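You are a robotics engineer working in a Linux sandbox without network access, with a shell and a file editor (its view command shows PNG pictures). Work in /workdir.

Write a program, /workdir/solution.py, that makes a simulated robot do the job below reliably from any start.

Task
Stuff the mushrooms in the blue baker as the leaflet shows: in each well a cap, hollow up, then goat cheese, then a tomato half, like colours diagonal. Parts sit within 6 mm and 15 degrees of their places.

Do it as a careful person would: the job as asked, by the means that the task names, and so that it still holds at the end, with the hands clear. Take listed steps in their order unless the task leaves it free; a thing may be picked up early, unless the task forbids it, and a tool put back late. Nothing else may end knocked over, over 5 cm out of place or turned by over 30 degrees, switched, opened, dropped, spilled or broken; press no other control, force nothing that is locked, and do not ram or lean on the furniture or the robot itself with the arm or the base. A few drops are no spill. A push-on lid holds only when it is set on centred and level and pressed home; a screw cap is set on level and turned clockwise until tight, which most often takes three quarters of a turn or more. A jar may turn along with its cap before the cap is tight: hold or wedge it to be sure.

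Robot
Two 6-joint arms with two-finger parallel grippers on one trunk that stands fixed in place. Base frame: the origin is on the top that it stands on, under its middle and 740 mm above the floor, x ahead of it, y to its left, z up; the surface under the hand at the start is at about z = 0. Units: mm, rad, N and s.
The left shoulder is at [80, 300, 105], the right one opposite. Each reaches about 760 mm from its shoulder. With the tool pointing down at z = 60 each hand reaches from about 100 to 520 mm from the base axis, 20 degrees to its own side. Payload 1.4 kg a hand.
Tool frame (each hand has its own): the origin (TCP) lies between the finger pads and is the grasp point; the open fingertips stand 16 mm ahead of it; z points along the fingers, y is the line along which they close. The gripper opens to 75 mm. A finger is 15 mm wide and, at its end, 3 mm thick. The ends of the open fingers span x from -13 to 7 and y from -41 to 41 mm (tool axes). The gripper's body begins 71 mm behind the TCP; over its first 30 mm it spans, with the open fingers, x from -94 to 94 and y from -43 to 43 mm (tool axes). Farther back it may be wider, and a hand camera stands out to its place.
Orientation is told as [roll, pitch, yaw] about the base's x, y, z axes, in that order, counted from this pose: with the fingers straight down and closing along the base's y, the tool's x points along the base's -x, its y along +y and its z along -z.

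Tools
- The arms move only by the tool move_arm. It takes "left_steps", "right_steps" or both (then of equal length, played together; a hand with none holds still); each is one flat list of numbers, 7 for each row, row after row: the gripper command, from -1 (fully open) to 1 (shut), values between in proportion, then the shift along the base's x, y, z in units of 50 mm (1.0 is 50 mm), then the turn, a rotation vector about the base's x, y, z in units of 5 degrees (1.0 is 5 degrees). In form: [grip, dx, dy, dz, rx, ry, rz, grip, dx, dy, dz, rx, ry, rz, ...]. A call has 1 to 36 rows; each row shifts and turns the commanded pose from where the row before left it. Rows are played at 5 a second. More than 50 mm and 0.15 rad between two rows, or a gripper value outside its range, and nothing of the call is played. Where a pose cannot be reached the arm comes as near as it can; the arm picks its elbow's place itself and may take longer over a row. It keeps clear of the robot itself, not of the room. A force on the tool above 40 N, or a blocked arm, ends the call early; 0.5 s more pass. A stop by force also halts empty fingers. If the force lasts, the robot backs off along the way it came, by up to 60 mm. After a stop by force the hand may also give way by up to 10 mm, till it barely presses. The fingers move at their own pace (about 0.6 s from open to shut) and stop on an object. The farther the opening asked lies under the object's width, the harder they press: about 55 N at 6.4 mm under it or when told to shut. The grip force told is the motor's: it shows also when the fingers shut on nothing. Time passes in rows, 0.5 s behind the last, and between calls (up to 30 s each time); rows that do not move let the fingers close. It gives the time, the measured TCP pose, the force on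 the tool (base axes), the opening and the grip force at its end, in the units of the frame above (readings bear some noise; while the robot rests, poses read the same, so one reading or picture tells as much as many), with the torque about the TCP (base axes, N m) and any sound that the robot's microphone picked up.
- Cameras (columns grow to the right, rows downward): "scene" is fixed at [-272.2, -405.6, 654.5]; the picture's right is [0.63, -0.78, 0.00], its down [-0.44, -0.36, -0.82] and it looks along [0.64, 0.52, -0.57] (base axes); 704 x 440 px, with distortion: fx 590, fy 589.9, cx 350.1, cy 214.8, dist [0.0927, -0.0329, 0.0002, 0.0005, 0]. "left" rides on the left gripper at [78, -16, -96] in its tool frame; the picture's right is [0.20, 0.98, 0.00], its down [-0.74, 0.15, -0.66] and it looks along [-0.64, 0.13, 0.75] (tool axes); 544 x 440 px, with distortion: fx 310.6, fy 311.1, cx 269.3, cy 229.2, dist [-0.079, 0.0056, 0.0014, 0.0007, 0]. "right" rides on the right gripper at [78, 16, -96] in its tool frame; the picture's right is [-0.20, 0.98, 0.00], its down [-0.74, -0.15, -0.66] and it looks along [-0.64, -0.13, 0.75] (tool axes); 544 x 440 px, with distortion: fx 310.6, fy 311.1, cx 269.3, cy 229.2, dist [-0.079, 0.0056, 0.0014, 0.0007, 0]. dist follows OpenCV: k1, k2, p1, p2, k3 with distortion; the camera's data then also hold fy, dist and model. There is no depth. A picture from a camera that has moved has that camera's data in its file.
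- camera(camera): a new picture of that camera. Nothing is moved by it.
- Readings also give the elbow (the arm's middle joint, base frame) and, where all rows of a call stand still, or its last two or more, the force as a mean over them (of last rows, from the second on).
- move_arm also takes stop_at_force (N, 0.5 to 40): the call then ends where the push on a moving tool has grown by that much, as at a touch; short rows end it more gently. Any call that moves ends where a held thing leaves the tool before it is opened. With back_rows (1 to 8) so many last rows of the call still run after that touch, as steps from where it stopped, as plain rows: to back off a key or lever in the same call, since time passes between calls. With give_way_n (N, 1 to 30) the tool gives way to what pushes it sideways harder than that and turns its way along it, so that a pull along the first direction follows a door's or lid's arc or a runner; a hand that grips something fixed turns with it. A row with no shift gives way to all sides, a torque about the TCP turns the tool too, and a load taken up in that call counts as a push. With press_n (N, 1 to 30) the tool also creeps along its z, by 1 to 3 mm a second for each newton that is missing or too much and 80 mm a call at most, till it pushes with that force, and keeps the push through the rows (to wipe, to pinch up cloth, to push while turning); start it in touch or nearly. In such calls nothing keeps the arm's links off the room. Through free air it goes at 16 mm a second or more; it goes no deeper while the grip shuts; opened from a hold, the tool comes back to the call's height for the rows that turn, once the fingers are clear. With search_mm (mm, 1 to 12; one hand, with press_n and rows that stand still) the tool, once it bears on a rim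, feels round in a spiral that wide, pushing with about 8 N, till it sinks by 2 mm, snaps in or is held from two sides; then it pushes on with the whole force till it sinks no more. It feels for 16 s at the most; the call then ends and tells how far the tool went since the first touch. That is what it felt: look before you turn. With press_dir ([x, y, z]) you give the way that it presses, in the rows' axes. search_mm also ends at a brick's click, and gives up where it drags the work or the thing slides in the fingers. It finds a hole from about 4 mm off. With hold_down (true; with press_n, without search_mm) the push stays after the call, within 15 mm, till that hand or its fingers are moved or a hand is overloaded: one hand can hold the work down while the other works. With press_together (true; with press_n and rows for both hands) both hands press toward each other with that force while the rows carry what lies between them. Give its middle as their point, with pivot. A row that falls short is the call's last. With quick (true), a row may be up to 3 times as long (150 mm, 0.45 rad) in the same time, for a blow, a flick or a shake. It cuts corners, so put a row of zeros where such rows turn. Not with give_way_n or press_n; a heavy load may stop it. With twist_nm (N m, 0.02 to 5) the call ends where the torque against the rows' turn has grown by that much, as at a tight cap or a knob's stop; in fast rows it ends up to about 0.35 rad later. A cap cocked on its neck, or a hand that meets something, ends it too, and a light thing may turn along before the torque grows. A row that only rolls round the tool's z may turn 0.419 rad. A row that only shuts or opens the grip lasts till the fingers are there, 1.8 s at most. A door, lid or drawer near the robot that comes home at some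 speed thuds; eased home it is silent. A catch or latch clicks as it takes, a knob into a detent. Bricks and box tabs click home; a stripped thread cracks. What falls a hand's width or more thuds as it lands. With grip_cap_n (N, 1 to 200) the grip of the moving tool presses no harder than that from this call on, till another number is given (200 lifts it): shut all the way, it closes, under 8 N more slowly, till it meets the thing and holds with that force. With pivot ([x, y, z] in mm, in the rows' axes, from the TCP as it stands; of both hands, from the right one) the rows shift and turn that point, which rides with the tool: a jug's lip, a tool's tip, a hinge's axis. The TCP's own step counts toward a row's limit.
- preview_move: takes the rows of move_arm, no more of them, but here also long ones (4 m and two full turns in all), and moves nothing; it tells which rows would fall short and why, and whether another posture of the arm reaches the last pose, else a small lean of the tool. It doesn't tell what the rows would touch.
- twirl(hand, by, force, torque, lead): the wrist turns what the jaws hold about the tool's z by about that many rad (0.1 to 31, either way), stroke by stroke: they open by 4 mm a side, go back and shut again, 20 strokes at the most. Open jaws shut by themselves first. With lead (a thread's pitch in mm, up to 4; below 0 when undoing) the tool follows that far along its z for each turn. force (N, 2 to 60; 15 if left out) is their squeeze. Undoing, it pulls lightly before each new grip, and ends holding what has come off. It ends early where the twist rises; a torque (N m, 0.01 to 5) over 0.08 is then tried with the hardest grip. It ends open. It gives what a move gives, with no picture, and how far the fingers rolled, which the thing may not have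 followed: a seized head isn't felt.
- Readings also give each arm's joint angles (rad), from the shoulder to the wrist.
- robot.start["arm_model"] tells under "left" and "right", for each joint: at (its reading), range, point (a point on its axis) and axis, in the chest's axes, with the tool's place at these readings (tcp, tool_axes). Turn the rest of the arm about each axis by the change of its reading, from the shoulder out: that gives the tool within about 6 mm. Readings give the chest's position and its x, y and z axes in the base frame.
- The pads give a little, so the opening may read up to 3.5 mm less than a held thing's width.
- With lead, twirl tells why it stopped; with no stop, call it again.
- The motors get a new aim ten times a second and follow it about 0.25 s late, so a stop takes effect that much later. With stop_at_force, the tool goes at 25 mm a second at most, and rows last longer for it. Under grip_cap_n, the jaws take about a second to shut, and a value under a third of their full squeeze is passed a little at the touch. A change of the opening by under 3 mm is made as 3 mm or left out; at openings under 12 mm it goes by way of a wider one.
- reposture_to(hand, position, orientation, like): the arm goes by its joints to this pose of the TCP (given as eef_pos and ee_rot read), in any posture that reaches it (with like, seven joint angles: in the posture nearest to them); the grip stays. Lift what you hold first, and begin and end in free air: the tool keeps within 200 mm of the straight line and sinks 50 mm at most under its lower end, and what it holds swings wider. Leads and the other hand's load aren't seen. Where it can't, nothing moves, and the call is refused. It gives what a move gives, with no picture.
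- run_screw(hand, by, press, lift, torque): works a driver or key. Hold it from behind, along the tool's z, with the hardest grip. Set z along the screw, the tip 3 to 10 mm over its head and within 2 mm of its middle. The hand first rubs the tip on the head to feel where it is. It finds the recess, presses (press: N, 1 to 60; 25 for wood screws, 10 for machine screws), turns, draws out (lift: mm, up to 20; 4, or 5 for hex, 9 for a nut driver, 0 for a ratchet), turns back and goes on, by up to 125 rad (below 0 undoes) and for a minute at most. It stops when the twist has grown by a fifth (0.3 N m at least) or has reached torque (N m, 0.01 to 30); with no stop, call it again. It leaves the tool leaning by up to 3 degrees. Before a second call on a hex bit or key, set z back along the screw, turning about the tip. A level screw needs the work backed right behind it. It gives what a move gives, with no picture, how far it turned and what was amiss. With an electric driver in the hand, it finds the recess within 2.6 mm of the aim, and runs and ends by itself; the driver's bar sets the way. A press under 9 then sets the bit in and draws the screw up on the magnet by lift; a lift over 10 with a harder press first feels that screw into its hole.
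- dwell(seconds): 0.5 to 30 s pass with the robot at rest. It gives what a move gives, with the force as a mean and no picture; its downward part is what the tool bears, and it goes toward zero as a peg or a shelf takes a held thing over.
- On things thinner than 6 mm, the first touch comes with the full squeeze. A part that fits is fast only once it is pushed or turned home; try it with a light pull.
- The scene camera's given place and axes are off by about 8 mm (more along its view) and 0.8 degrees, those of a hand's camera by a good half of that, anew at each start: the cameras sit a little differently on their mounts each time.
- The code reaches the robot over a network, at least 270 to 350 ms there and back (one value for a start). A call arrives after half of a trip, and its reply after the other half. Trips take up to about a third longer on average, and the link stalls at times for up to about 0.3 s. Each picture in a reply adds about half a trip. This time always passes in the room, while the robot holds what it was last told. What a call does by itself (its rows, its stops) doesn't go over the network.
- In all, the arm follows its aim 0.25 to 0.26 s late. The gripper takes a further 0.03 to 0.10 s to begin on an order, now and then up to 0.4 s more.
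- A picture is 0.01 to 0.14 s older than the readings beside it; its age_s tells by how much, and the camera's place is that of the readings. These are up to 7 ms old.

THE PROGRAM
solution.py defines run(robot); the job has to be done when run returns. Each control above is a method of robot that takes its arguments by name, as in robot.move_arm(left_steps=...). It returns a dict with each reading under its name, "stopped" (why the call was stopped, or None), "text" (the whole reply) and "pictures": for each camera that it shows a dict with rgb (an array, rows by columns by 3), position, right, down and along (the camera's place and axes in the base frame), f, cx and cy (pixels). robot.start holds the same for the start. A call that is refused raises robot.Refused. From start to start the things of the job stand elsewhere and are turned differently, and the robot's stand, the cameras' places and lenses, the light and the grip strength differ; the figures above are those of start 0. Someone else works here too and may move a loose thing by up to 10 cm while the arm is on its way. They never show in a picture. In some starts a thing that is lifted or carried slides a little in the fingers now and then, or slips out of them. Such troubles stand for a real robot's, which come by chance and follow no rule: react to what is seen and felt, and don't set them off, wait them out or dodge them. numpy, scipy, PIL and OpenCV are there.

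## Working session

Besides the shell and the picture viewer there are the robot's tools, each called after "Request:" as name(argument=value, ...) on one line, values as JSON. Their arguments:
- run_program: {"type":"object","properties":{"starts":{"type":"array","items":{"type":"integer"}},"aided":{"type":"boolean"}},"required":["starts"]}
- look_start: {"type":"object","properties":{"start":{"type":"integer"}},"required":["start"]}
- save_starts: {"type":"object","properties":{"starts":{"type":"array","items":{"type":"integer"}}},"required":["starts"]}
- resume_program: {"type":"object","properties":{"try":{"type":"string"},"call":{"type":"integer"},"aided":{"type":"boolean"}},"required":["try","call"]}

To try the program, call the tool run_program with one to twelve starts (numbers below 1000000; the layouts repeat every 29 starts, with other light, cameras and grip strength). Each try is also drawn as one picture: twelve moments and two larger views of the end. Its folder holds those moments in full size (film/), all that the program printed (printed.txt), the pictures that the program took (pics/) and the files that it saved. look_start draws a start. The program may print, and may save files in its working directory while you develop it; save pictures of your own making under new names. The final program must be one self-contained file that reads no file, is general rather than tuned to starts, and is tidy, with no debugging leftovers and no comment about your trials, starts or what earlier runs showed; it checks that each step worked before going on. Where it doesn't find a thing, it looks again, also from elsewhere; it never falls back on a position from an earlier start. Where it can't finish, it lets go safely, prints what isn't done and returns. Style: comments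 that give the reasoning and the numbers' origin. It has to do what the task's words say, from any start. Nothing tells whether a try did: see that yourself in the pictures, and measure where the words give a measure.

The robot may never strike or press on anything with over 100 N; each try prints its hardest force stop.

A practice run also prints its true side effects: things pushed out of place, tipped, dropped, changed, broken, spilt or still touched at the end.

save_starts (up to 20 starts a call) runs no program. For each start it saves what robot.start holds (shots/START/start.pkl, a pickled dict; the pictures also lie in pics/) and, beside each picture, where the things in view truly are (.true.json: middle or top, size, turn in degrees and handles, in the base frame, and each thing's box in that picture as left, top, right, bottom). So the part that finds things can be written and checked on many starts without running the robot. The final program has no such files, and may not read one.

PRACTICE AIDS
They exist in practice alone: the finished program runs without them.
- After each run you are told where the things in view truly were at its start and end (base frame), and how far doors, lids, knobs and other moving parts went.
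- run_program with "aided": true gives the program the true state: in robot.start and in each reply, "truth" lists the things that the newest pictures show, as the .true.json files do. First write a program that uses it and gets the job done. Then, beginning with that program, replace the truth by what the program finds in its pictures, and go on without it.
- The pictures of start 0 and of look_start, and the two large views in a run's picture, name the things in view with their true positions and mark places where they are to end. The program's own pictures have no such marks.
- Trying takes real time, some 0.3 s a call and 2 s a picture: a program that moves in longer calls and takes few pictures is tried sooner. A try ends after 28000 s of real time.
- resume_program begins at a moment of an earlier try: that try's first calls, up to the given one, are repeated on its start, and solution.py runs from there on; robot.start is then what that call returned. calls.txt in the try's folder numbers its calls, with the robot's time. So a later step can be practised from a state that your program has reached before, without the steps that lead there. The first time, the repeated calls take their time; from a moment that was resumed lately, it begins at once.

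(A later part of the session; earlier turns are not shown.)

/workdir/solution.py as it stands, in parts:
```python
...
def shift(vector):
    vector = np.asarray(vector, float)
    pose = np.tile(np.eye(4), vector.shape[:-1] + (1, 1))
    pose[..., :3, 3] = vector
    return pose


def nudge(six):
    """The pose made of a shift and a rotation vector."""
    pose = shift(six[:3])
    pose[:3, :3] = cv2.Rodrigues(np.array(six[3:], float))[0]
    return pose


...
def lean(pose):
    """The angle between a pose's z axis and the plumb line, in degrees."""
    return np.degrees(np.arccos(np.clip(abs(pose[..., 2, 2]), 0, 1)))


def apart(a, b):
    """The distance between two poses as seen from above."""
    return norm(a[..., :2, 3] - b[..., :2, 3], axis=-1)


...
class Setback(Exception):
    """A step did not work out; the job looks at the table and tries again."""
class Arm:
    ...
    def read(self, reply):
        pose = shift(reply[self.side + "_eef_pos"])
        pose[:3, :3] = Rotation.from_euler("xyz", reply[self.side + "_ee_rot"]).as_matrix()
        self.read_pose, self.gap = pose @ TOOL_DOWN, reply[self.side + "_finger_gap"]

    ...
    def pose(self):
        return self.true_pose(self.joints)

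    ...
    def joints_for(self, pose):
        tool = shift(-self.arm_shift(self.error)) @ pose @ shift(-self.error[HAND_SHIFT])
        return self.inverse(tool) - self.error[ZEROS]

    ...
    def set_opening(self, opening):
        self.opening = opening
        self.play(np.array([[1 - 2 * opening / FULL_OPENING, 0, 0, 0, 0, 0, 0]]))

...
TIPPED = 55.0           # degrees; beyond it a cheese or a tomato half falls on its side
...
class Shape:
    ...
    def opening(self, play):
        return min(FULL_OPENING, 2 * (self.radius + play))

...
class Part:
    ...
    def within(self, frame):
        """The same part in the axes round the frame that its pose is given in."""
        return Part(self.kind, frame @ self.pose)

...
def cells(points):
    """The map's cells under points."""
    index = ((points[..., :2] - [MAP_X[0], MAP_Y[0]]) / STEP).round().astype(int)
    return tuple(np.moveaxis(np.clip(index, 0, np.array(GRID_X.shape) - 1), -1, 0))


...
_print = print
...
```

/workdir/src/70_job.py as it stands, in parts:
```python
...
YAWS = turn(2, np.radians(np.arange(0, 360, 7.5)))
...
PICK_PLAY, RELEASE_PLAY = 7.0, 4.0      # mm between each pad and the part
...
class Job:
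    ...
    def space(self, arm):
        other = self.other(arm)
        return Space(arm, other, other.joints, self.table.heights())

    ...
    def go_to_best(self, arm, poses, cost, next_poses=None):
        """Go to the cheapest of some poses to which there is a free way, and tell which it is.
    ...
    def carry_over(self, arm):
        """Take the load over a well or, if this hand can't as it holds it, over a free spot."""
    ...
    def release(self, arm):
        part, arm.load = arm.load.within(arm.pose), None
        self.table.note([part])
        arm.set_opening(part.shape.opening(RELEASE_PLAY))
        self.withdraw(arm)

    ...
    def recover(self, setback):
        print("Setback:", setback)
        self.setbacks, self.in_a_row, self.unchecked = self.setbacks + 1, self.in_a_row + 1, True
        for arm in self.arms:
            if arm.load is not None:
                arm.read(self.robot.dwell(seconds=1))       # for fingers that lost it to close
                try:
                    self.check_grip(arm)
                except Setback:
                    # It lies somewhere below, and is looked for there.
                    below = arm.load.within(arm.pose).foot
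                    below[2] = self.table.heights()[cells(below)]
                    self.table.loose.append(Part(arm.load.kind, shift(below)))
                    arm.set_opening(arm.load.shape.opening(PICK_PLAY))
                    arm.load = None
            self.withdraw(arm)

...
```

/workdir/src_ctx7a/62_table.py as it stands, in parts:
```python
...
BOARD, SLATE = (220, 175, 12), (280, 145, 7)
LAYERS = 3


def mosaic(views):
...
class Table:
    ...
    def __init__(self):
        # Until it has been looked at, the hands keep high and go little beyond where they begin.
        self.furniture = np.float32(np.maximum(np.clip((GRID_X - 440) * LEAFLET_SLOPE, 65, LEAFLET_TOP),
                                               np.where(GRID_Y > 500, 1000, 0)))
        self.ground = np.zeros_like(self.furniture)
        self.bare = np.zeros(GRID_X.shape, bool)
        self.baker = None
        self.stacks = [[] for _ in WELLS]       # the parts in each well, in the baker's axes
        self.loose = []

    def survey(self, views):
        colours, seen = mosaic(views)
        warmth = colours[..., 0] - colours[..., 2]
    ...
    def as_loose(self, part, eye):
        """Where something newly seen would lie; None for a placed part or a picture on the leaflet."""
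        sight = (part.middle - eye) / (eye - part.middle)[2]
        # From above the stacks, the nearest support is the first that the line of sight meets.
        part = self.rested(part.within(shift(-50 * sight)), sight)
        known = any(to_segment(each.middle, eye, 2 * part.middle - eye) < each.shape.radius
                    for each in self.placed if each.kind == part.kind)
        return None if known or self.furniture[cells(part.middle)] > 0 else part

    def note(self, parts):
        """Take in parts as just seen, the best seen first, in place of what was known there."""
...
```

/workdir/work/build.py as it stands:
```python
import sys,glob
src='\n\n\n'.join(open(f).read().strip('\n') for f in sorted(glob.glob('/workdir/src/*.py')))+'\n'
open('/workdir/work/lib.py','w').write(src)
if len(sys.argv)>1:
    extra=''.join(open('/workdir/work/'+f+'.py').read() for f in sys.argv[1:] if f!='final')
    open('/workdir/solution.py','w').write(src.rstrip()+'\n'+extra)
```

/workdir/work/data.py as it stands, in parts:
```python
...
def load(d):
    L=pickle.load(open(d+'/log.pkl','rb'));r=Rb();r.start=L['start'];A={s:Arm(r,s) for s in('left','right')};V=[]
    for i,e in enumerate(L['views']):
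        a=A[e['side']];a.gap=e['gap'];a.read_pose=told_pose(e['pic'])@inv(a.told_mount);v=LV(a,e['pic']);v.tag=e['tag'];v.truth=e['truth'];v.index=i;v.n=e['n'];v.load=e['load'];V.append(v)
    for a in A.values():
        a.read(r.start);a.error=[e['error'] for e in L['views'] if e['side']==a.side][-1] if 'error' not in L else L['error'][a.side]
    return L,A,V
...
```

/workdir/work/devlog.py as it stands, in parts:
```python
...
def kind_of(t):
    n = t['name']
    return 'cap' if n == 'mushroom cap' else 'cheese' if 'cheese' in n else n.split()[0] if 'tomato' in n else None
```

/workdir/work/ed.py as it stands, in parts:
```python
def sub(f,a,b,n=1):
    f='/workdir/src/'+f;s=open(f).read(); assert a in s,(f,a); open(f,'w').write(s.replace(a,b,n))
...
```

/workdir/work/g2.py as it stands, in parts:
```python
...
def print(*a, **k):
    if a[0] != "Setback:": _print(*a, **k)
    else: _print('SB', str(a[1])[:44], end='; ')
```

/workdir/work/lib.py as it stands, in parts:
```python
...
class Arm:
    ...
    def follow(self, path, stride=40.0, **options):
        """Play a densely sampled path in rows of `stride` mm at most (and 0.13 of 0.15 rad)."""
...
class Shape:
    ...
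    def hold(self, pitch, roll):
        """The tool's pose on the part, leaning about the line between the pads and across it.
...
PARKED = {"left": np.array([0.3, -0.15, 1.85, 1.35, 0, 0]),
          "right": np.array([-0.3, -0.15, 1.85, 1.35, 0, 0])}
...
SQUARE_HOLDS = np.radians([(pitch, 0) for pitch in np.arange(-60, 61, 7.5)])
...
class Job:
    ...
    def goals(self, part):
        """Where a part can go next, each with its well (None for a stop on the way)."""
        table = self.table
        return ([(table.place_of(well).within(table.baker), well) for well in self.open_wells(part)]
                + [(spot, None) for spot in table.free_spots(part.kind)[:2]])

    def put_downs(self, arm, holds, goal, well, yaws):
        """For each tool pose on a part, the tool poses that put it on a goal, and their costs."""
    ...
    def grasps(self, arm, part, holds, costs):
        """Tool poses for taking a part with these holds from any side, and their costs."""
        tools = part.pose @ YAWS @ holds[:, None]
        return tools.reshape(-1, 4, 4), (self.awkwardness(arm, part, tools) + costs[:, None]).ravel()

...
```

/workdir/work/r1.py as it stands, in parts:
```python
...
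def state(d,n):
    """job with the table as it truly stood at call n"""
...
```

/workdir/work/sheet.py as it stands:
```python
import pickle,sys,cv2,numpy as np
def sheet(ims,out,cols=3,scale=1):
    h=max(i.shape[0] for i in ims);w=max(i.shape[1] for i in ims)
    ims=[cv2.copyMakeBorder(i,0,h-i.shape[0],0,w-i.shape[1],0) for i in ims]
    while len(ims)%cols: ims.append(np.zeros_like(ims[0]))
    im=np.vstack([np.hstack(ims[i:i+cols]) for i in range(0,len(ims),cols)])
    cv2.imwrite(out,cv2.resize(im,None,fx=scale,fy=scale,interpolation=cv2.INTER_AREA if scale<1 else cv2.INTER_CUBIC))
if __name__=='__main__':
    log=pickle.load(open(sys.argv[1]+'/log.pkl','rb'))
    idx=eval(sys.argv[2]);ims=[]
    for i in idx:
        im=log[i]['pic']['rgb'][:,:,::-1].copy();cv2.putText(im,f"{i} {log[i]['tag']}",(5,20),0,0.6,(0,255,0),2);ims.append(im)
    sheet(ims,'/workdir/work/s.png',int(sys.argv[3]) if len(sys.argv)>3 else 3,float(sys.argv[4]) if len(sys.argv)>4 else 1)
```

```bash
cd /workdir/work; cat ed.py; cat > e_tmp.py <<'EOF'
from ed import *
sub('62_table.py', """        self.loose = []

    def survey""", """        self.loose = []
        self.let_go = []        # parts as they left the fingers, on purpose or not

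    def survey""")
sub('62_table.py', """        return None if known or self.furniture[cells(part.middle)] > 0 else part
""", """        # Seen from above, a plug passes for a part on its side, and only a fall puts one so.
        possible = lean(part.pose) < TIPPED or any(
            each.kind == part.kind and apart(each.pose, part.pose) < FARTHEST_ROLL for each in self.let_go)
        return part if possible and not known and self.furniture[cells(part.middle)] == 0 else None
""")
sub('62_table.py', "LAYERS = 3\n", "LAYERS = 3\nFARTHEST_ROLL = 250.0\n")
sub('70_job.py', """        self.table.note([part])
        arm.set_opening(part.shape.opening(RELEASE_PLAY))""", """        self.table.let_go += self.table.note([part])
        arm.set_opening(part.shape.opening(RELEASE_PLAY))""")
sub('70_job.py', """                    self.table.loose.append(Part(arm.load.kind, shift(below)))
""", """                    self.table.let_go.append(Part(arm.load.kind, shift(below)))
                    self.table.loose.append(self.table.let_go[-1])
""")
EOF
python3 e_tmp.py
cat > g4.py <<'EOF'

def _tip_drop(job, arm, angle):
    """dev: let the load go, turned by an angle"""
    job.carry_over(arm)
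    mid = arm.load.within(arm.pose).middle
    off = job.chance.normal(size=2) * 50
    P = np.array([shift([*off, dz]) @ shift(mid) @ yaw @ nudge([0, 0, 0, *(arm.pose[:3, 1] * s * angle)]) @ shift(-mid) @ arm.pose for s in (-1, 1) for dz in (0, 15, 30) for yaw in YAWS[::2]])
    cost = job.space(arm).cost(P, arm.width, 20, arm.load) + P[:, 2, 3] / 15 + abs(arm.joints_for(P) - arm.joints).max(1)
    job.go_to_best(arm, P, cost)
    arm.set_opening(60)
_dropped = []
_deliver = Job.deliver
def _deliver_or_drop(self, arm):
    k = arm.load.kind; n = sum(len(s) for s in self.table.stacks)
    if n in (5, 9) and n not in _dropped:
        _dropped.append(n); self.chance = np.random.default_rng(int(abs(self.robot.start['left_eef_pos'][0]) * 10) + n)
        _tip_drop(self, arm, 1.35); note('INJECTED DROP', self.robot.n, k); _print('DROP', k, end='; ')
        raise Setback('injected')
    return _deliver(self, arm)
Job.deliver = _deliver_or_drop
EOF
python3 build.py devlog g2 g4; python3 -c "import ast;ast.parse(open('/workdir/solution.py').read())"; cat n.sh ok.py
```

```text
def sub(f,a,b,n=1):
    f='/workdir/src/'+f;s=open(f).read(); assert a in s,(f,a); open(f,'w').write(s.replace(a,b,n))
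def between(f,a,b,new):
    f='/workdir/src/'+f;s=open(f).read(); i=s.index(a); j=s.index(b,i) if b else len(s); open(f,'w').write(s[:i]+new+s[j:])
#!/bin/bash
# compact notes: n.sh RUN [context-before] -> lines before each RECOVER
grep -B${2:-5} -E "^RECOVER|^SHORT" /workdir/runs/$1/notes.txt | grep -v "^LOOSE" | sed 's/^  fit //; s/  */ /g; s/\[ /[/g; s/ gap / g/; s/ lean / l/; s/ z / z/' | cut -c1-110 | tr '\n' '|' | sed 's/|--|/\n/g; s/|\(RECOVER[^|]*\)|/|\1\n/g'; echo
"""judge a finished aided run from the last truth that shows the baker; list setbacks"""
from data import *
for d in sorted(glob.glob('../runs/'+sys.argv[1]+'*')):
    N=open(d+'/notes.txt').read().split('\n');print(d[8:],[x[8:50] for x in N if x.startswith('RECOVER')],'picks',sum(x.startswith('PICK') for x in N),'short',sum(x.startswith('SHORT') for x in N))
```

Request:
run_program(starts=[87,88,89,90,91,92], aided=true)

```text
start 87: the program ran to its end; ended at 892 s after 589 calls; force stops 0; side effects: none; picture: runs/027_start87/film.png
truly, at the start (base frame, mm): blue mushroom baker middle [356.0, 181.0, 8.0], turned -87.0 degrees; mushroom cap middle [364.0, 439.0, 24.0], turned 50.0 degrees; goat cheese round middle [532.0, -106.0, 10.0], turned -98.0 degrees; red tomato half middle [448.0, -17.0, 18.0], turned -127.0 degrees; mushroom cap middle [261.0, 85.0, 14.0], turned -138.0 degrees; goat cheese round middle [107.0, 53.0, 10.0], turned -102.0 degrees; yellow tomato half middle [340.0, -43.0, 18.0], turned 143.0 degrees; mushroom cap middle [207.0, 387.0, 24.0], turned 135.0 degrees; goat cheese round middle [327.0, -147.0, 10.0], turned 169.0 degrees; yellow tomato half middle [196.0, -104.0, 11.0], turned 0.0 degrees; mushroom cap middle [398.0, 65.0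, 16.0], turned 149.0 degrees; goat cheese round middle [121.0, 181.0, 10.0], turned 51.0 degrees; red tomato half middle [241.0, -133.0, 11.0], turned 82.0 degrees; yellow probe lead middle [377.0, -289.0, 2.0]; red-tied lamb shank middle [393.0, -387.0, 32.0], turned 0.0 degrees; red probe lead middle [377.0, -209.0, 2.0]
truly, at the end (base frame, mm): blue mushroom baker middle [356.0, 181.0, 8.0], turned -87.0 degrees; mushroom cap middle [395.0, 143.0, 18.0], turned -30.0 degrees; goat cheese round middle [398.0, 141.0, 31.0], turned -22.0 degrees; red tomato half middle [395.0, 225.0, 52.0], turned -92.0 degrees; mushroom cap middle [396.0, 223.0, 18.0], turned -119.0 degrees; goat cheese round middle [310.0, 221.0, 31.0], turned 6.0 degrees; yellow tomato half middle [342.0, 105.0, 28.0], turned -19.0 degrees; mushroom cap middle [311.0, 220.0, 18.0], turned 145.0 degrees; goat cheese round middle [396.0, 224.0, 31.0], turned 179.0 degrees; yellow tomato half middle [399.0, 141.0, 52.0], turned 33.0 degrees; mushroom cap middle [316.0, 136.0, 18.0], turned 128.0 degrees; goat cheese round middle [316.0, 135.0, 31.0], turned 113.0 degrees; red tomato half middle [316.0, 136.0, 52.0], turned 108.0 degrees; small maple board middle [257.0, 421.0, 6.0], turned -82.0 degrees; yellow probe middle [247.0, -310.0, 6.0], turned 90.0 degrees; red-tied lamb shank middle [393.0, -387.0, 32.0], turned 0.0 degrees
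DROP cheese; SB injected; SB the cheese wasn't seen where it lay; SB the cheese wasn't seen where it lay; DROP yellow; SB injected; SB the yellow wasn't seen where it lay; SB the yellow wasn't seen where it lay; SB no hand can get at the parts; SB no hand can get at the parts; SB no hand can get at the parts; SB no free way; SB no hand can get at the parts; SB no hand can get at the parts; SB no hand can get at the parts; SB no hand can get at the parts; SB no hand can get at the parts; SB no hand can get at the parts; SB no hand can get at the parts; SB no hand can get at the parts; SB no hand can get at the parts; SB no hand can get at the parts; Not done. Layers in the four wells: [3, 3, 3, 2]
cpu 87 views 165

start 88: the program ran to its end; ended at 666 s after 419 calls; force stops 0; side effects: none; picture: runs/027_start88/film.png
truly, at the start (base frame, mm): blue mushroom baker middle [354.0, 116.0, 8.0], turned -86.0 degrees; mushroom cap middle [204.0, 231.0, 12.0], turned 24.0 degrees; goat cheese round middle [385.0, -237.0, 10.0], turned -178.0 degrees; red tomato half middle [94.0, -109.0, 11.0], turned -74.0 degrees; mushroom cap middle [167.0, 48.0, 12.0], turned 127.0 degrees; goat cheese round middle [468.0, -225.0, 10.0], turned -149.0 degrees; yellow tomato half middle [367.0, -42.0, 18.0], turned -168.0 degrees; mushroom cap middle [193.0, 325.0, 12.0], turned 136.0 degrees; goat cheese round middle [111.0, -53.0, 10.0], turned 59.0 degrees; yellow tomato half middle [424.0, -104.0, 18.0], turned -18.0 degrees; mushroom cap middle [380.0, 281.0, 24.0], turned -139.0 degrees; goat cheese round middle [241.0, -196.0, 14.0], turned 74.0 degrees; red tomato half middle [472.0, -58.0, 18.0], turned -168.0 degrees; red probe lead middle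 [377.0, -309.0, 2.0]; small maple board middle [338.0, 324.0, 6.0], turned -86.0 degrees; yellow probe lead middle [377.0, -389.0, 2.0]
truly, at the end (base frame, mm): blue mushroom baker middle [354.0, 116.0, 8.0], turned -86.0 degrees; mushroom cap middle [311.0, 154.0, 18.0], turned 7.0 degrees; goat cheese round middle [283.0, 212.0, 16.0], turned 116.0 degrees; red tomato half middle [94.0, -109.0, 11.0], turned -74.0 degrees; mushroom cap middle [400.0, 77.0, 18.0], turned 177.0 degrees; goat cheese round middle [310.0, 156.0, 31.0], turned -120.0 degrees; yellow tomato half middle [367.0, -42.0, 18.0], turned -168.0 degrees; mushroom cap middle [317.0, 70.0, 18.0], turned -54.0 degrees; goat cheese round middle [315.0, 71.0, 31.0], turned 147.0 degrees; yellow tomato half middle [424.0, -104.0, 18.0], turned -18.0 degrees; mushroom cap middle [393.0, 161.0, 18.0], turned -149.0 degrees; goat cheese round middle [400.0, 79.0, 31.0], turned -108.0 degrees; red tomato half middle [472.0, -58.0, 18.0], turned -168.0 degrees; yellow plug middle [231.0, -370.0, 6.0], turned 90.0 degrees; red probe middle [247.0, -330.0, 6.0], turned 90.0 degrees; yellow probe middle [247.0, -410.0, 6.0], turned 90.0 degrees
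SB the cheese wasn't seen where it lay; DROP cheese; SB injected; SB no free way; SB the cheese wasn't seen where it lay; SB the cheese wasn't seen where it lay; SB the cheese wasn't seen where it lay; SB no hand can get at the parts; SB no hand can get at the parts; SB no hand can get at the parts; SB no hand can get at the parts; SB no hand can get at the parts; SB no hand can get at the parts; SB no hand can get at the parts; SB no hand can get at the parts; SB no hand can get at the parts; SB no hand can get at the parts; SB no hand can get at the parts; SB no hand can get at the parts; SB no hand can get at the parts; SB no hand can get at the parts; Not done. Layers in the four wells: [1, 2, 2, 2]
cpu 63 views 122

start 89: the program ran to its end; ended at 693 s after 395 calls; force stops 0; side effects: none; picture: runs/027_start89/film.png
truly, at the start (base frame, mm): blue mushroom baker middle [354.0, 73.0, 8.0], turned -89.0 degrees; mushroom cap middle [314.0, 426.0, 12.0], turned -153.0 degrees; goat cheese round middle [466.0, -196.0, 15.0], turned -100.0 degrees; red tomato half middle [208.0, -118.0, 18.0], turned 2.0 degrees; mushroom cap middle [351.0, 209.0, 24.0], turned -2.0 degrees; goat cheese round middle [310.0, -247.0, 10.0], turned -175.0 degrees; yellow tomato half middle [137.0, 25.0, 11.0], turned 78.0 degrees; mushroom cap middle [221.0, 406.0, 12.0], turned -167.0 degrees; goat cheese round middle [116.0, -99.0, 10.0], turned 165.0 degrees; yellow tomato half middle [302.0, -115.0, 18.0], turned -83.0 degrees; mushroom cap middle [211.0, 141.0, 12.0], turned -135.0 degrees; goat cheese round middle [367.0, -136.0, 17.0], turned -87.0 degrees; red tomato half middle [276.0, -60.0, 18.0], turned -85.0 degrees; red probe lead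 middle [377.0, -309.0, 2.0]; small maple board middle [330.0, 288.0, 6.0], turned -90.0 degrees; yellow probe lead middle [377.0, -389.0, 2.0]
truly, at the end (base frame, mm): blue mushroom baker middle [354.0, 73.0, 8.0], turned -89.0 degrees; mushroom cap middle [313.0, 30.0, 18.0], turned 111.0 degrees; goat cheese round middle [315.0, 38.0, 57.0], turned -106.0 degrees; red tomato half middle [208.0, -118.0, 18.0], turned 2.0 degrees; mushroom cap middle [312.0, 114.0, 18.0], turned -1.0 degrees; goat cheese round middle [397.0, 31.0, 31.0], turned 179.0 degrees; yellow tomato half middle [137.0, 25.0, 11.0], turned 78.0 degrees; mushroom cap middle [398.0, 32.0, 18.0], turned 81.0 degrees; goat cheese round middle [311.0, 114.0, 31.0], turned -180.0 degrees; yellow tomato half middle [302.0, -115.0, 18.0], turned -83.0 degrees; mushroom cap middle [395.0, 116.0, 18.0], turned -98.0 degrees; goat cheese round middle [314.0, 31.0, 31.0], turned -71.0 degrees; red tomato half middle [276.0, -60.0, 18.0], turned -85.0 degrees; yellow plug middle [231.0, -370.0, 6.0], turned 90.0 degrees; red probe middle [247.0, -330.0, 6.0], turned 90.0 degrees; yellow probe middle [247.0, -410.0, 6.0], turned 90.0 degrees
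DROP cheese; SB injected; SB the cheese wasn't seen where it lay; SB the cheese wasn't seen where it lay; SB the cheese wasn't seen where it lay; SB the cheese wasn't seen where it lay; SB the cheese wasn't seen where it lay; SB no free way; SB no free way; SB the cheese wasn't seen where it lay; SB the cheese wasn't seen where it lay; SB the cheese wasn't seen where it lay; SB no free way; SB the cheese wasn't seen where it lay; SB no hand can get at the parts; SB no free way; SB the cheese wasn't seen where it lay; Not done. Layers in the four wells: [1, 1, 2, 2]
cpu 99 views 117

start 90: the program ran to its end; ended at 744 s after 423 calls; force stops 0; side effects: none; picture: runs/027_start90/film.png
truly, at the start (base frame, mm): blue mushroom baker middle [325.0, 69.0, 8.0], turned -90.0 degrees; mushroom cap middle [341.0, 428.0, 12.0], turned -125.0 degrees; goat cheese round middle [348.0, -131.0, 17.0], turned -109.0 degrees; red tomato half middle [124.0, 83.0, 11.0], turned -14.0 degrees; mushroom cap middle [451.0, 395.0, 12.0], turned -58.0 degrees; goat cheese round middle [477.0, -264.0, 10.0], turned 102.0 degrees; yellow tomato half middle [205.0, -118.0, 18.0], turned -78.0 degrees; mushroom cap middle [178.0, 230.0, 12.0], turned 6.0 degrees; goat cheese round middle [386.0, -203.0, 10.0], turned 5.0 degrees; yellow tomato half middle [146.0, 12.0, 11.0], turned 161.0 degrees; mushroom cap middle [328.0, 232.0, 24.0], turned 90.0 degrees; goat cheese round middle [146.0, -157.0, 10.0], turned 26.0 degrees; red tomato half middle [266.0, -159.0, 18.0], turned 126.0 degrees; red probe lead middle [377.0, -309.0, 2.0]; small maple board middle [333.0, 281.0, 6.0], turned -89.0 degrees; yellow probe lead middle [377.0, -389.0, 2.0]
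truly, at the end (base frame, mm): blue mushroom baker middle [325.0, 69.0, 8.0], turned -90.0 degrees; mushroom cap middle [368.0, 24.0, 18.0], turned 139.0 degrees; goat cheese round middle [284.0, 27.0, 31.0], turned -116.0 degrees; red tomato half middle [124.0, 83.0, 11.0], turned -14.0 degrees; mushroom cap middle [282.0, 110.0, 18.0], turned -140.0 degrees; goat cheese round middle [282.0, 111.0, 31.0], turned 140.0 degrees; yellow tomato half middle [205.0, -118.0, 18.0], turned -78.0 degrees; mushroom cap middle [282.0, 26.0, 18.0], turned 29.0 degrees; goat cheese round middle [354.0, -35.0, 22.0], turned 85.0 degrees; yellow tomato half middle [146.0, 12.0, 11.0], turned 161.0 degrees; mushroom cap middle [368.0, 111.0, 18.0], turned 90.0 degrees; goat cheese round middle [369.0, 26.0, 31.0], turned 64.0 degrees; red tomato half middle [266.0, -159.0, 18.0], turned 126.0 degrees; red probe middle [247.0, -330.0, 6.0], turned 90.0 degrees; yellow plug middle [231.0, -370.0, 6.0], turned 90.0 degrees; yellow probe middle [247.0, -410.0, 6.0], turned 90.0 degrees
DROP cheese; SB injected; SB the cheese wasn't seen where it lay; SB the cheese wasn't seen where it lay; SB no hand can get at the parts; SB no hand can get at the parts; SB no hand can get at the parts; SB no hand can get at the parts; SB no hand can get at the parts; SB no hand can get at the parts; SB no hand can get at the parts; SB no hand can get at the parts; SB no hand can get at the parts; SB no hand can get at the parts; SB no hand can get at the parts; SB no hand can get at the parts; SB no hand can get at the parts; Not done. Layers in the four wells: [1, 2, 2, 2]
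cpu 70 views 117

start 91: the program ran to its end; ended at 1196 s after 703 calls; force stops 0; side effects: none; picture: runs/027_start91/film.png
truly, at the start (base frame, mm): blue mushroom baker middle [331.0, 112.0, 8.0], turned -94.0 degrees; mushroom cap middle [417.0, 398.0, 24.0], turned 67.0 degrees; goat cheese round middle [84.0, -41.0, 10.0], turned -24.0 degrees; red tomato half middle [119.0, 64.0, 11.0], turned -41.0 degrees; mushroom cap middle [438.0, 201.0, 15.0], turned -65.0 degrees; goat cheese round middle [181.0, -240.0, 10.0], turned 126.0 degrees; yellow tomato half middle [238.0, -95.0, 18.0], turned 106.0 degrees; mushroom cap middle [289.0, 395.0, 24.0], turned 109.0 degrees; goat cheese round middle [447.0, -231.0, 10.0], turned 167.0 degrees; yellow tomato half middle [465.0, -166.0, 14.0], turned -151.0 degrees; mushroom cap middle [184.0, 326.0, 12.0], turned -172.0 degrees; goat cheese round middle [94.0, 121.0, 10.0], turned 140.0 degrees; red tomato half middle [139.0, -105.0, 11.0], turned -34.0 degrees; small maple board middle [345.0, 319.0, 6.0], turned -94.0 degrees; red probe lead middle [377.0, -309.0, 2.0]; yellow probe lead middle [377.0, -389.0, 2.0]
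truly, at the end (base frame, mm): blue mushroom baker middle [331.0, 112.0, 8.0], turned -94.0 degrees; mushroom cap middle [377.0, 150.0, 18.0], turned -147.0 degrees; goat cheese round middle [378.0, 149.0, 31.0], turned -70.0 degrees; red tomato half middle [286.0, 72.0, 52.0], turned -16.0 degrees; mushroom cap middle [370.0, 66.0, 18.0], turned -77.0 degrees; goat cheese round middle [286.0, 73.0, 31.0], turned 99.0 degrees; yellow tomato half middle [227.0, 3.0, 13.0], turned -3.0 degrees; mushroom cap middle [288.0, 73.0, 18.0], turned -38.0 degrees; goat cheese round middle [370.0, 66.0, 31.0], turned -160.0 degrees; yellow tomato half middle [372.0, 68.0, 52.0], turned -97.0 degrees; mushroom cap middle [291.0, 156.0, 18.0], turned -176.0 degrees; goat cheese round middle [292.0, 156.0, 31.0], turned -127.0 degrees; red tomato half middle [377.0, 148.0, 52.0], turned 22.0 degrees; yellow plug middle [231.0, -370.0, 6.0], turned 90.0 degrees; red probe middle [247.0, -330.0, 6.0], turned 90.0 degrees; yellow probe middle [247.0, -410.0, 6.0], turned 90.0 degrees
DROP cheese; SB injected; SB the cheese wasn't seen where it lay; SB the cheese wasn't seen where it lay; SB no hand can get at the parts; SB no hand can get at the parts; SB no hand can get at the parts; SB no hand can get at the parts; SB no hand can get at the parts; SB no hand can get at the parts; SB no hand can get at the parts; SB no hand can get at the parts; SB no free way; SB no hand can get at the parts; DROP yellow; SB injected; SB the yellow wasn't seen where it lay; SB the yellow wasn't seen where it lay; SB no hand can get at the parts; SB no hand can get at the parts; SB no hand can get at the parts; SB no hand can get at the parts; SB no hand can get at the parts; SB no hand can get at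 the parts; SB no free way; SB no free way; SB no hand can get at the parts; SB no hand can get at the parts; SB no hand can get at the parts; SB no hand can get at the parts; Not done. Layers in the four wells: [3, 3, 3, 2]
cpu 138 views 189

start 92: the program ran to its end; ended at 1027 s after 635 calls; force stops 0; side effects: none; picture: runs/027_start92/film.png
truly, at the start (base frame, mm): blue mushroom baker middle [341.0, 69.0, 8.0], turned -94.0 degrees; mushroom cap middle [416.0, 456.0, 18.0], turned -106.0 degrees; goat cheese round middle [517.0, -208.0, 10.0], turned -33.0 degrees; red tomato half middle [139.0, 138.0, 11.0], turned 120.0 degrees; mushroom cap middle [273.0, 248.0, 24.0], turned 32.0 degrees; goat cheese round middle [395.0, -196.0, 14.0], turned -160.0 degrees; yellow tomato half middle [143.0, -205.0, 11.0], turned -62.0 degrees; mushroom cap middle [222.0, 364.0, 24.0], turned 35.0 degrees; goat cheese round middle [251.0, -236.0, 10.0], turned -63.0 degrees; yellow tomato half middle [106.0, -16.0, 11.0], turned -73.0 degrees; mushroom cap middle [174.0, 6.0, 12.0], turned 102.0 degrees; goat cheese round middle [247.0, -90.0, 17.0], turned -8.0 degrees; red tomato half middle [462.0, -91.0, 18.0], turned 30.0 degrees; red probe lead middle [377.0, -309.0, 2.0]; small maple board middle [332.0, 333.0, 6.0], turned -71.0 degrees; yellow probe lead middle [377.0, -389.0, 2.0]
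truly, at the end (base frame, mm): blue mushroom baker middle [341.0, 69.0, 8.0], turned -94.0 degrees; mushroom cap middle [381.0, 24.0, 18.0], turned -140.0 degrees; goat cheese round middle [380.0, 109.0, 31.0], turned -12.0 degrees; red tomato half middle [382.0, 108.0, 52.0], turned 162.0 degrees; mushroom cap middle [380.0, 108.0, 18.0], turned 24.0 degrees; goat cheese round middle [381.0, 24.0, 31.0], turned 154.0 degrees; yellow tomato half middle [301.0, 115.0, 52.0], turned 122.0 degrees; mushroom cap middle [302.0, 113.0, 18.0], turned 17.0 degrees; goat cheese round middle [301.0, 114.0, 31.0], turned -21.0 degrees; yellow tomato half middle [381.0, 24.0, 52.0], turned -19.0 degrees; mushroom cap middle [297.0, 28.0, 18.0], turned 128.0 degrees; goat cheese round middle [298.0, 29.0, 31.0], turned -5.0 degrees; red tomato half middle [298.0, 30.0, 52.0], turned 56.0 degrees; red probe middle [247.0, -330.0, 6.0], turned 90.0 degrees; yellow plug middle [231.0, -370.0, 6.0], turned 90.0 degrees; yellow probe middle [247.0, -410.0, 6.0], turned 90.0 degrees
SB stopped in row 2 (left hand): the arm was bl; DROP cheese; SB injected; SB the cheese wasn't seen where it lay; SB the cheese wasn't seen where it lay; DROP red; SB injected; SB the red wasn't seen where it lay; SB the red wasn't seen where it lay; SB the red wasn't seen where it lay; All four mushrooms are stuffed.
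cpu 83 views 150
```

```bash
cd /workdir/work; cat data.py r1.py r2.py; ./n.sh 027_start92 6 | head -3; grep -A40 "INJECTED" ../runs/027_start91/notes.txt | cut -c1-120 | tail -45
```

```text
import sys,pickle,glob,time;sys.path.insert(0,'/workdir/work')
from lib import *
from sheet import sheet
np.set_printoptions(suppress=True,linewidth=220,precision=1)
def kind_of(t):
    n=t['name'];return 'cap' if n=='mushroom cap' else 'cheese' if 'cheese' in n else n.split()[0] if 'tomato' in n else None
class Rb: pass
import functools
@functools.lru_cache(26)
def _images(v):
    rgb=cv2.imdecode(v.png,1);soft=cv2.GaussianBlur(rgb.astype(np.float32),(0,0),.8);return rgb,soft,np.log(soft+8)
class LV(View):
    def __init__(s,a,p):
        View.__init__(s,a,{**p,'rgb':np.zeros((3,3,3),np.uint8)});s.png=p['rgb']
        for k in('rgb','soft','logs'): del s.__dict__[k]
    def __getattr__(s,k):
        if k in('rgb','soft','logs'): return _images(s)[('rgb','soft','logs').index(k)]
        raise AttributeError(k)
def load(d):
    L=pickle.load(open(d+'/log.pkl','rb'));r=Rb();r.start=L['start'];A={s:Arm(r,s) for s in('left','right')};V=[]
    for i,e in enumerate(L['views']):
        a=A[e['side']];a.gap=e['gap'];a.read_pose=told_pose(e['pic'])@inv(a.told_mount);v=LV(a,e['pic']);v.tag=e['tag'];v.truth=e['truth'];v.index=i;v.n=e['n'];v.load=e['load'];V.append(v)
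    for a in A.values():
        a.read(r.start);a.error=[e['error'] for e in L['views'] if e['side']==a.side][-1] if 'error' not in L else L['error'][a.side]
    return L,A,V
def label(im,t,y=18):
    im=np.ascontiguousarray(im);cv2.putText(im,t,(4,y),0,.5,(0,0,0),3);cv2.putText(im,t,(4,y),0,.5,(0,255,0),1);return im
def gauge(L):
    b=[t for t in L['start']['truth'] if 'baker' in t['name']][0];B=L['baker']
    return B@inv(shift([*b['centre'][:2],0])@turn(2,np.radians(b['yaw']+90)*.5+.5*np.arctan2(B[1,0],B[0,0])))
def truths(v,G):
    return [(kind_of(t),carry(G,np.array([t['centre']],float))[0],t) for t in v.truth if kind_of(t)]
def crop(v,p,mm,size=200,gamma=True):
    uv=v.project(p[None])[0];h=mm*310/((p-v.camera[:3,3])@v.camera[:3,2]);k=size/(2*h)
    M=np.array([[k,0,size/2-k*uv[0]],[0,k,size/2-k*uv[1]]]);im=cv2.warpAffine(v.rgb,M,(size,size),flags=cv2.INTER_CUBIC)[:,:,::-1]
    if gamma: im=np.clip(im*(190/max(np.percentile(im[size//4:-size//4,size//4:-size//4],90),30)),0,255).astype(np.uint8)
    return np.ascontiguousarray(im),M
def target(v,G):
    T=truths(v,G);return min(T,key=lambda t:norm(t[1][:2]-v.tool[:2,3]) if v.tag=='hover' else norm(v.project(t[1][None])[0]-[269,126])) if T else None
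def replay(d,n=None):
    """A job with the table as surveyed in a logged run, and the arms as after call n."""
    from fake import F
    L,A,V=load(d);r=F(0);r.start=L['start'];j=Job(r);j.arms=[A['left'],A['right']]
    last=[o for m,name,k,o in L['calls'] if 'left_eef_pos' in o and (n is None or m<=n)][-1];r.r=last
    for a in j.arms: a.robot=r;a.read(last)
    S=[v for v in V if v.tag=='survey'];j.table.baker=L['baker'];j.table.survey(S);j.take_in(S)
    return L,V,j
if __name__=='__main__':
    L,A,V=load(sys.argv[1]);sheet([label(V[i].rgb[:,:,::-1],f'{i} {V[i].tag}') for i in eval(sys.argv[2])],'/workdir/work/s.png',int(sys.argv[3]),float(sys.argv[4]))
from data import *
import lib
def state(d,n):
    """job with the table as it truly stood at call n"""
    L,V,j=replay('../runs/'+d,n);G=gauge(L);T=j.table
    known=[]
    for v in V:
        if v.n>n or not v.truth: continue
        now=truths(v,G)
        if not now: continue
        vis=lambda c:(lambda uv:20<uv[0]<520 and 20<uv[1]<230)(v.project(c[None])[0])
        known=[(k,c) for k,c in known if not vis(c) and not any(k==k2 and norm(c-c2)<8 for k2,c2,_ in now)]+[(k,c) for k,c,_ in now if not(v.load and norm(c-v.tool[:3,3])<30)]
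    T.loose=[]
    for k,c in sorted(known,key=lambda e:e[1][2]):
        P=Part(k,shift(c-[0,0,SHAPES[k].height/2]));w=[w for w in range(4) if apart(P.pose,T.baker@shift(WELLS[w]))<7]
        if w: T.stacks[w[0]].append(P.within(inv(T.baker)))
        else: T.loose.append(P)
    return L,V,j
if __name__=='__main__':
    L,V,j=state(sys.argv[1],int(sys.argv[2]));T=j.table
    print([len(s) for s in T.stacks],[(p.kind,p.middle.round().tolist()) for p in T.loose])
    for a in j.arms: a.follow(np.linspace(a.joints,PARKED[a.side],10))
    p=min(T.loose,key=lambda p:norm(p.middle[:2]-eval(sys.argv[3])))
    holds=np.array([p.shape.hold(x) for x in PITCHES])
    for a in j.arms:
        print(a.side,'grasp',j.grasps(a,p,0)[1].reshape(len(PITCHES),-1).min(1))
        for g,w in j.goals(p): print('   ',w,g.middle,j.put_downs(a,holds,g,w,YAWS[::2])[1].min(1))
from r1 import *
for r,n in (('023_start63',143),('024_start5',134),('024_start34',133)):
  L,V,j=state(r,n);T=j.table
  fit=[f for e in L['views'] for f in e.get('fits',[]) if f[2] is not None and abs(f[2][1,3]-456)<20]
  for b in j.arms: b.follow(np.linspace(b.joints,PARKED[b.side],10))
  for f in fit[:4]:
    T.loose=[p for p in T.loose if p.kind!='cap']+[Part('cap',f[2])];p=T.loose[-1]
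    t=time.time();pl=j.plan(p,ALL_HOLDS)
    if pl is None: print(r,'none');continue
    a,h,c=pl;tools,cost=j.grasps(a,p,h,c);k=cost.argmin()
    print(r,p.middle,np.isfinite(cost).sum(),cost.min().round(1),np.degrees(ALL_HOLDS[k//48]),round(time.time()-t))
v44 cap [0.6 1.6 -2. ] l32 z-2.2 g71.9|DELIVER 167 left|v45 cap [0.4 -0.2 -0.8] l23 z48.8 g53.5|v46 cap [-0. -0.1 -0.4] l22 z14.9 g53.5|v47 cap [0. 0.1 -0.1] l22 z6.4 g53.5|STOPPED 182 move_arm stopped in row 2 (left hand): the arm was blocked (arm near the robot's body); the comman|RECOVER 182 stopped in row 2 (left hand): the arm was blocked (arm near the robot's body); the commanded pose 
PICK 273 right cheese [395.9 -202.5 10.8] l15 holds 17
v65 cheese [-0.2 -0.1 -1.1] l17 z-1.0 g74.9|v66 cheese [-1.5 -0.3 -1. ] l15 z-0.5 g46.9|v67 cheese [-0.1 -0.1 -0.5] l13 z-0.0 g46.9|v68 cheese [-0.4 -0.7 -0.4] l2 z49.5 g31.7|INJECTED DROP 290 cheese|RECOVER 290 injected
RECOVER 329 the cheese wasn't seen where it lay
  fit v87 cap [ 0.8 -1.  -0.1] lean 1 z 4.9 gap 75.0
ACCEPT 334 True well 0 [ 0.9 -1.   6. ]
--
INJECTED DROP 553 yellow
RECOVER 553 injected
  fit v142 cheese [ 2.4 -0.9  0.1] lean 5 z 19.7 gap 74.8
  fit v142 cap [-0.1 -0.1  0. ] lean 2 z 5.3 gap 74.8
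ACCEPT 559 True well 0 [ 2.4 -0.7 21. ]
  fit v142 red [-0.5 -0.2 -0. ] lean 2 z 41.1 gap 74.8
  fit v142 cap [0.7 0.4 0.5] lean 4 z 5.9 gap 74.8
ACCEPT 559 True well 1 [-0.5 -0.2 41. ]
  fit v142 cheese [-0.4  0.3  0.2] lean 2 z 20.3 gap 74.8
  fit v142 cap [-0.1 -0.   0.3] lean 3 z 5.3 gap 74.8
ACCEPT 559 True well 2 [-0.4  0.3 21. ]
  fit v142 cheese [0.6 0.3 0.1] lean 4 z 20.5 gap 74.8
  fit v142 cap [ 0.1 -0.1 -0.2] lean 3 z 5.6 gap 74.8
ACCEPT 559 True well 3 [ 0.6  0.4 21. ]
PICK 559 left red [ 132.8 -105.8   11.5] lean 1 holds 17
  fit v143 red [-0.   0.1  0.1] lean 3 z -0.0 gap 74.8
  fit v144 red [1.2 2.7 2.2] lean 1 z 1.9 gap 55.9
  fit v145 red [-0.4 -0.4  2.1] lean 1 z 1.9 gap 38.1
DELIVER 572 left
  fit v146 red [-0.5 -0.1  1.4] lean 1 z 68.4 gap 26.2
  fit v147 red [ 0.  -0.2  0.6] lean 2 z 47.4 gap 26.2
  fit v148 red [-0.1 -0.1  0.1] lean 2 z 43.6 gap 26.2
  fit v149 red [ 0.  -0.   0.2] lean 2 z 46.3 gap 26.2
  fit v150 red [-0.  -0.1  0.2] lean 2 z 44.2 gap 26.2
  fit v151 red [ 1.3 -2.7  0. ] lean 1 z 40.4 gap 75.0
  fit v151 cap [ 0.4 -0.1 -0. ] lean 2 z 5.1 gap 75.0
ACCEPT 603 True well 0 [ 1.5 -2.6 41. ]
PICK 603 right yellow [ 464.5 -171.6   10.7] lean 8 holds 17
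  fit v152 yellow [-1.  -0.8 -0.8] lean 14 z -1.5 gap 74.8
  fit v153 yellow [-1.4 -0.6 -1.6] lean 7 z -0.4 gap 38.1
  fit v154 yellow [-0.2  0.4 -0.2] lean 2 z -0.7 gap 38.1
  fit v155 yellow [-0.3 -0.9 -1. ] lean 1 z -1.2 gap 38.1
DELIVER 624 right
  fit v156 yellow [ 0.1  0.7 -1.2] lean 3 z 68.5 gap 26.4
  fit v157 yellow [-0.1  0.2 -0.8] lean 5 z 46.1 gap 26.4
  fit v158 yellow [-0.  -0.  -0.2] lean 6 z 45.9 gap 26.4
  fit v159 yellow [ 1.4  0.8 -0.2] lean 3 z 39.9 gap 75.0
  fit v159 cap [-0.1 -0.3  0.2] lean 1 z 5.6 gap 75.0
ACCEPT 639 True well 2 [ 1.3  0.9 41. ]
  fit v160 yellow None gap 75.0
RECOVER 642 the yellow wasn't seen where it lay
```

```bash
cd /workdir/work; export OMP_NUM_THREADS=1 OPENBLAS_NUM_THREADS=1; cat > r6.py <<'EOF'
from r1 import *
for r in ('027_start87','027_start88','027_start90','027_start91'):
  L,V,j=state(r,10000);T=j.table
  fits=[(i,f) for i,e in enumerate(L['views']) for f in e.get('fits',[]) if f[2] is not None]
  i,f=[x for x in fits if lean(x[1][2])>40][-1]
  p=Part(f[0],f[2]);tr=[t for t in V[i].truth if kind_of(t)==p.kind and t.get('tilt',0)>20]
  print(r,i,p.kind,p.middle,'axis',p.pose[:3,2].round(2),'foot',p.foot,tr)
  for b in j.arms: b.follow(np.linspace(b.joints,PARKED[b.side],10))
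  T.loose=[q for q in T.loose if norm(q.middle-p.middle)>25]+[p]
  holds=np.array([p.shape.hold(*x) for x in SQUARE_HOLDS])
  for a in j.arms:
    print(a.side,'grasp',j.grasps(a,p,holds,np.zeros(len(holds)))[1].reshape(len(holds),-1).min(1))
    for g,w in j.goals(p): print('   ',w,g.middle,j.put_downs(a,holds,g,w,YAWS[::4])[1].min(1))
EOF
timeout 500 python3 r6.py
```

```text
027_start87 163 yellow [340.5 102.1  27.9] axis [ 0.3  0.9 -0. ] foot [340.5 102.1  14.8] [{'name': 'yellow tomato half', 'centre': [342.0, 105.0, 28.0], 'size': [27.0, 26.0, 21.0], 'yaw': -19.0, 'tilt': 89, 'foot_top_z': [14.0, 42.0]}]
left grasp [inf inf inf inf inf inf inf inf inf inf inf inf inf inf inf inf inf]
    3 [309.6 219.9  51.5] [inf inf inf inf inf inf inf 2.1 1.4 1.  0.9 1.  1.5 2.3 3.4 7.4 inf]
    None [265.   15.   17.6] [19.7 17.5 15.5 13.8 12.5 11.4 10.7 10.1  9.4  9.   8.8  9.   9.6 10.5 11.  14.5 15.1]
    None [260.  -55.   17.6] [19.7 17.5 15.5 13.8 12.5 11.5 10.8 10.1  9.4  9.   8.9  9.4  9.7 10.7 11.2 14.5 15.3]
right grasp [inf inf inf inf inf inf inf inf inf inf inf inf inf inf inf inf inf]
    3 [309.6 219.9  51.5] [inf inf inf inf inf inf inf inf inf inf inf inf inf inf inf inf inf]
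    None [265.   15.   17.6] [19.7 17.5 15.5 13.9 12.5 11.5 10.7 10.1  9.4  9.   8.9  9.1  9.6 10.5 11.1 13.1 15.2]
    None [260.  -55.   17.6] [19.7 17.5 15.5 13.9 12.5 11.5 10.7 10.1  9.4  8.9  8.8  9.   9.5 10.4 11.  14.4 15.1]
027_start88 120 cheese [281.5 212.8  15.8] axis [0.9 0.4 0. ] foot [281.5 212.8  -0.9] [{'name': 'goat cheese round', 'centre': [283.0, 212.0, 16.0], 'size': [34.0, 34.0, 20.0], 'yaw': 116.0, 'tilt': 93, 'foot_top_z': [-3.0, 36.0]}]
left grasp [inf inf inf inf inf inf inf inf inf inf inf inf inf inf inf inf inf]
    0 [391.4 162.2  31. ] [inf inf inf inf inf inf 2.9 2.  1.3 0.9 0.9 1.1 1.6 2.3 inf inf inf]
    None [240.    2.5  10. ] [19.3 17.  15.1 13.5 12.2 11.2 10.6  9.9  9.3  8.9  8.8  9.   9.6 10.4 11.1 11.9 15.2]
    None [260.  -82.5  17. ] [19.3 17.  15.1 13.5 12.3 11.3 10.8 10.   9.5  9.1  9.   9.2  9.6 10.4 11.1 11.9 15.2]
right grasp [inf inf inf inf inf inf inf inf inf inf inf inf inf inf inf inf inf]
    0 [391.4 162.2  31. ] [inf inf inf inf inf inf inf inf inf inf inf inf inf inf inf inf inf]
    None [240.    2.5  10. ] [19.4 17.2 15.2 13.6 12.3 11.3 10.6 10.   9.4  9.   8.9  9.1  9.6 10.4 11.1 12.  15.2]
    None [260.  -82.5  17. ] [19.4 17.2 15.2 13.6 12.3 11.3 10.6 10.   9.4  9.   8.8  9.   9.5 10.3 11.  11.8 15.1]
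027_start90 115 cheese [353.3 -32.3  16.7] axis [ 1.  -0.1  0.1] foot [353.3 -32.3  -0.4] [{'name': 'goat cheese round', 'centre': [354.0, -35.0, 22.0], 'size': [34.0, 34.0, 20.0], 'yaw': 85.0, 'tilt': 95, 'foot_top_z': [-1.0, 46.0]}]
left grasp [inf inf inf inf inf inf inf inf inf inf inf inf inf inf inf inf inf]
    0 [364.1 111.1  31. ] [inf inf inf inf inf inf 3.1 2.1 1.5 1.  0.9 1.1 1.7 2.5 inf inf inf]
    None [285.  -82.5  17. ] [19.5 17.3 15.4 13.8 12.4 11.5 11.1 10.3 10.   9.6  9.8 10.7 11.1 12.2 15.1 16.3  inf]
    None [182.5 140.   10. ] [19.6 17.4 15.4 13.8 12.4 11.4 10.7 10.1  9.4  9.   8.9  9.1 10.2 10.5 13.6 14.5 21.5]
right grasp [inf inf inf inf inf inf inf inf inf inf inf inf inf inf inf inf inf]
    0 [364.1 111.1  31. ] [inf inf inf inf inf inf inf inf inf inf inf 1.5 inf inf inf inf inf]
    None [285.  -82.5  17. ] [19.2 17.  15.1 13.5 12.2 11.2 10.6  9.9  9.3  8.9  8.8  9.   9.5 10.4 11.  14.4 15.1]
    None [182.5 140.   10. ] [19.2 17.5 15.1 13.5 12.3 11.7 10.9 10.4  9.7  9.1 10.9 10.3 12.2 12.  14.9 15.7 22.5]
027_start91 187 yellow [222.7   2.7  12.1] axis [-0.   1.  -0.1] foot [222.7   2.7  -0.6] [{'name': 'yellow tomato half', 'centre': [227.0, 3.0, 13.0], 'size': [27.0, 26.0, 21.0], 'yaw': -3.0, 'tilt': 89, 'foot_top_z': [-3.0, 30.0]}]
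left grasp [inf inf inf inf inf inf inf inf inf inf inf inf inf inf inf inf  8.]
    3 [288.  156.3  51.5] [ inf  inf  inf  inf  inf  inf  inf  2.2  1.5  1.1  1.   1.1  1.5  2.3  3.4 10.8  inf]
    None [300.  -62.5  17.6] [19.9 17.7 15.7 14.  12.6 11.6 11.1 10.3  9.7  9.2  9.1  9.4 10.  10.8 11.5 14.8 15.6]
    None [185.   52.5  10.6] [19.9 17.7 15.7 14.  12.6 11.5 10.8 10.2  9.5  9.1  9.4  9.8 10.7 11.4 14.7 15.6  inf]
right grasp [inf inf inf inf inf inf inf inf inf inf inf inf inf inf inf inf inf]
    3 [288.  156.3  51.5] [inf inf inf inf inf inf inf inf inf inf inf 3.  2.6 3.8 inf inf inf]
    None [300.  -62.5  17.6] [20.  17.8 15.8 14.1 12.7 11.6 10.9 10.3  9.5  9.1  8.9  9.1  9.5 10.5 11.  14.5 15.1]
    None [185.   52.5  10.6] [20.  17.8 15.8 14.1 12.7 11.6 10.9 10.3  9.6  9.1  9.1  9.5 10.4 11.  14.4 15.1  inf]
```

```bash
cd /workdir/work; export OMP_NUM_THREADS=1 OPENBLAS_NUM_THREADS=1; cat sl.py; timeout 550 python3 sl.py 18 | cut -c1-220
```

```text
import glob,pickle,sys,numpy as np,collections
F=collections.defaultdict(list)
for d in sorted(glob.glob('../runs/0[12]*/log.pkl')):
    if int(d[8:11])<int(sys.argv[1]): continue
    L=pickle.load(open(d,'rb'));C=L['calls'];kind=None
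    picks=[(int(n.split()[1]),n.split()[3]) for n in L['notes'] if n.startswith('PICK')]
    for i,(n,name,k,o) in enumerate(C):
        kind=([p[1] for p in picks if p[0]<n] or [None])[-1]
        side='left' if 'left_steps' in k else 'right'
        if 'grip_cap_n' in k: g=i;F[kind].append([C[i+m][3].get(side+'_finger_force',np.nan) for m in (0,1,2)])
        if 'left the tool' in str(o.get('stopped')) or (name=='move_arm' and k[side+'_steps'][0]==1 and o[side+'_finger_gap']<10):
            print(d[8:19],n,kind,side,'calls since grip',i-g,[(c[3][side+'_finger_gap'],c[3][side+'_finger_force'],round(c[3][side+'_eef_pos'][2])) for c in C[g:i+1] if c[1]=='move_arm'][-5:])
for k,v in F.items(): v=np.array(v);print(k,len(v),np.nanpercentile(v[:,0],[0,10,50,90,100]),np.nanpercentile(v[:,1],[0,10,50,90,100]))
018_start3/ 193 cap left calls since grip 50 [(57.1, 1.6, 45), (57.1, 1.2, 41), (57.1, 1.6, 84), (57.1, 1.6, 202), (40.1, 0.1, 111)]
018_start3/ 220 cap left calls since grip 10 [(57.6, 1.3, 48), (57.6, 1.2, 41), (57.6, 1.0, 42), (57.6, 0.9, 88), (45.4, 0.1, 208)]
018_start3/ 525 cheese right calls since grip 0 [(0.0, 43.9, 51)]
019_start26 208 cheese left calls since grip 0 [(0.0, 0.0, 41)]
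020_start56 245 cheese right calls since grip 0 [(0.0, 10.4, 37)]
022_start46 293 cheese left calls since grip 2 [(32.5, 2.2, 22), (32.5, 2.6, 33), (12.9, 0.2, 61)]
022_start59 272 cheese right calls since grip 18 [(33.6, 5.4, 73), (33.6, 5.3, 72), (33.6, 5.5, 73), (32.6, 0.1, 74), (5.2, 0.0, 75)]
023_start69 335 cheese right calls since grip 2 [(32.1, 1.3, 28), (32.1, 0.8, 40), (0.0, 0.1, 74)]
024_start34 150 cap left calls since grip 4 [(53.4, 6.7, 34), (53.4, 7.4, 45), (53.4, 6.9, 73), (24.2, 0.0, 82)]
024_start5/ 151 cap left calls since grip 6 [(54.6, 3.3, 30), (54.6, 3.5, 41), (54.6, 3.2, 72), (54.6, 3.2, 84), (45.0, 0.1, 61)]
cap 198 [ 0.7  1.9  3.6  7.1 16.3] [0.3  1.97 3.55 7.2  7.6 ]
cheese 248 [ 0.    1.57  4.8   5.83 43.9 ] [ 0.   1.6  4.9  5.9 44.2]
yellow 124 [0.4  0.83 2.9  5.47 6.1 ] [0.1 1.1 3.2 5.3 6.1]
red 96 [ 0.5   0.9   2.65  5.   19.3 ] [0.   0.9  2.7  4.85 6.3 ]
```

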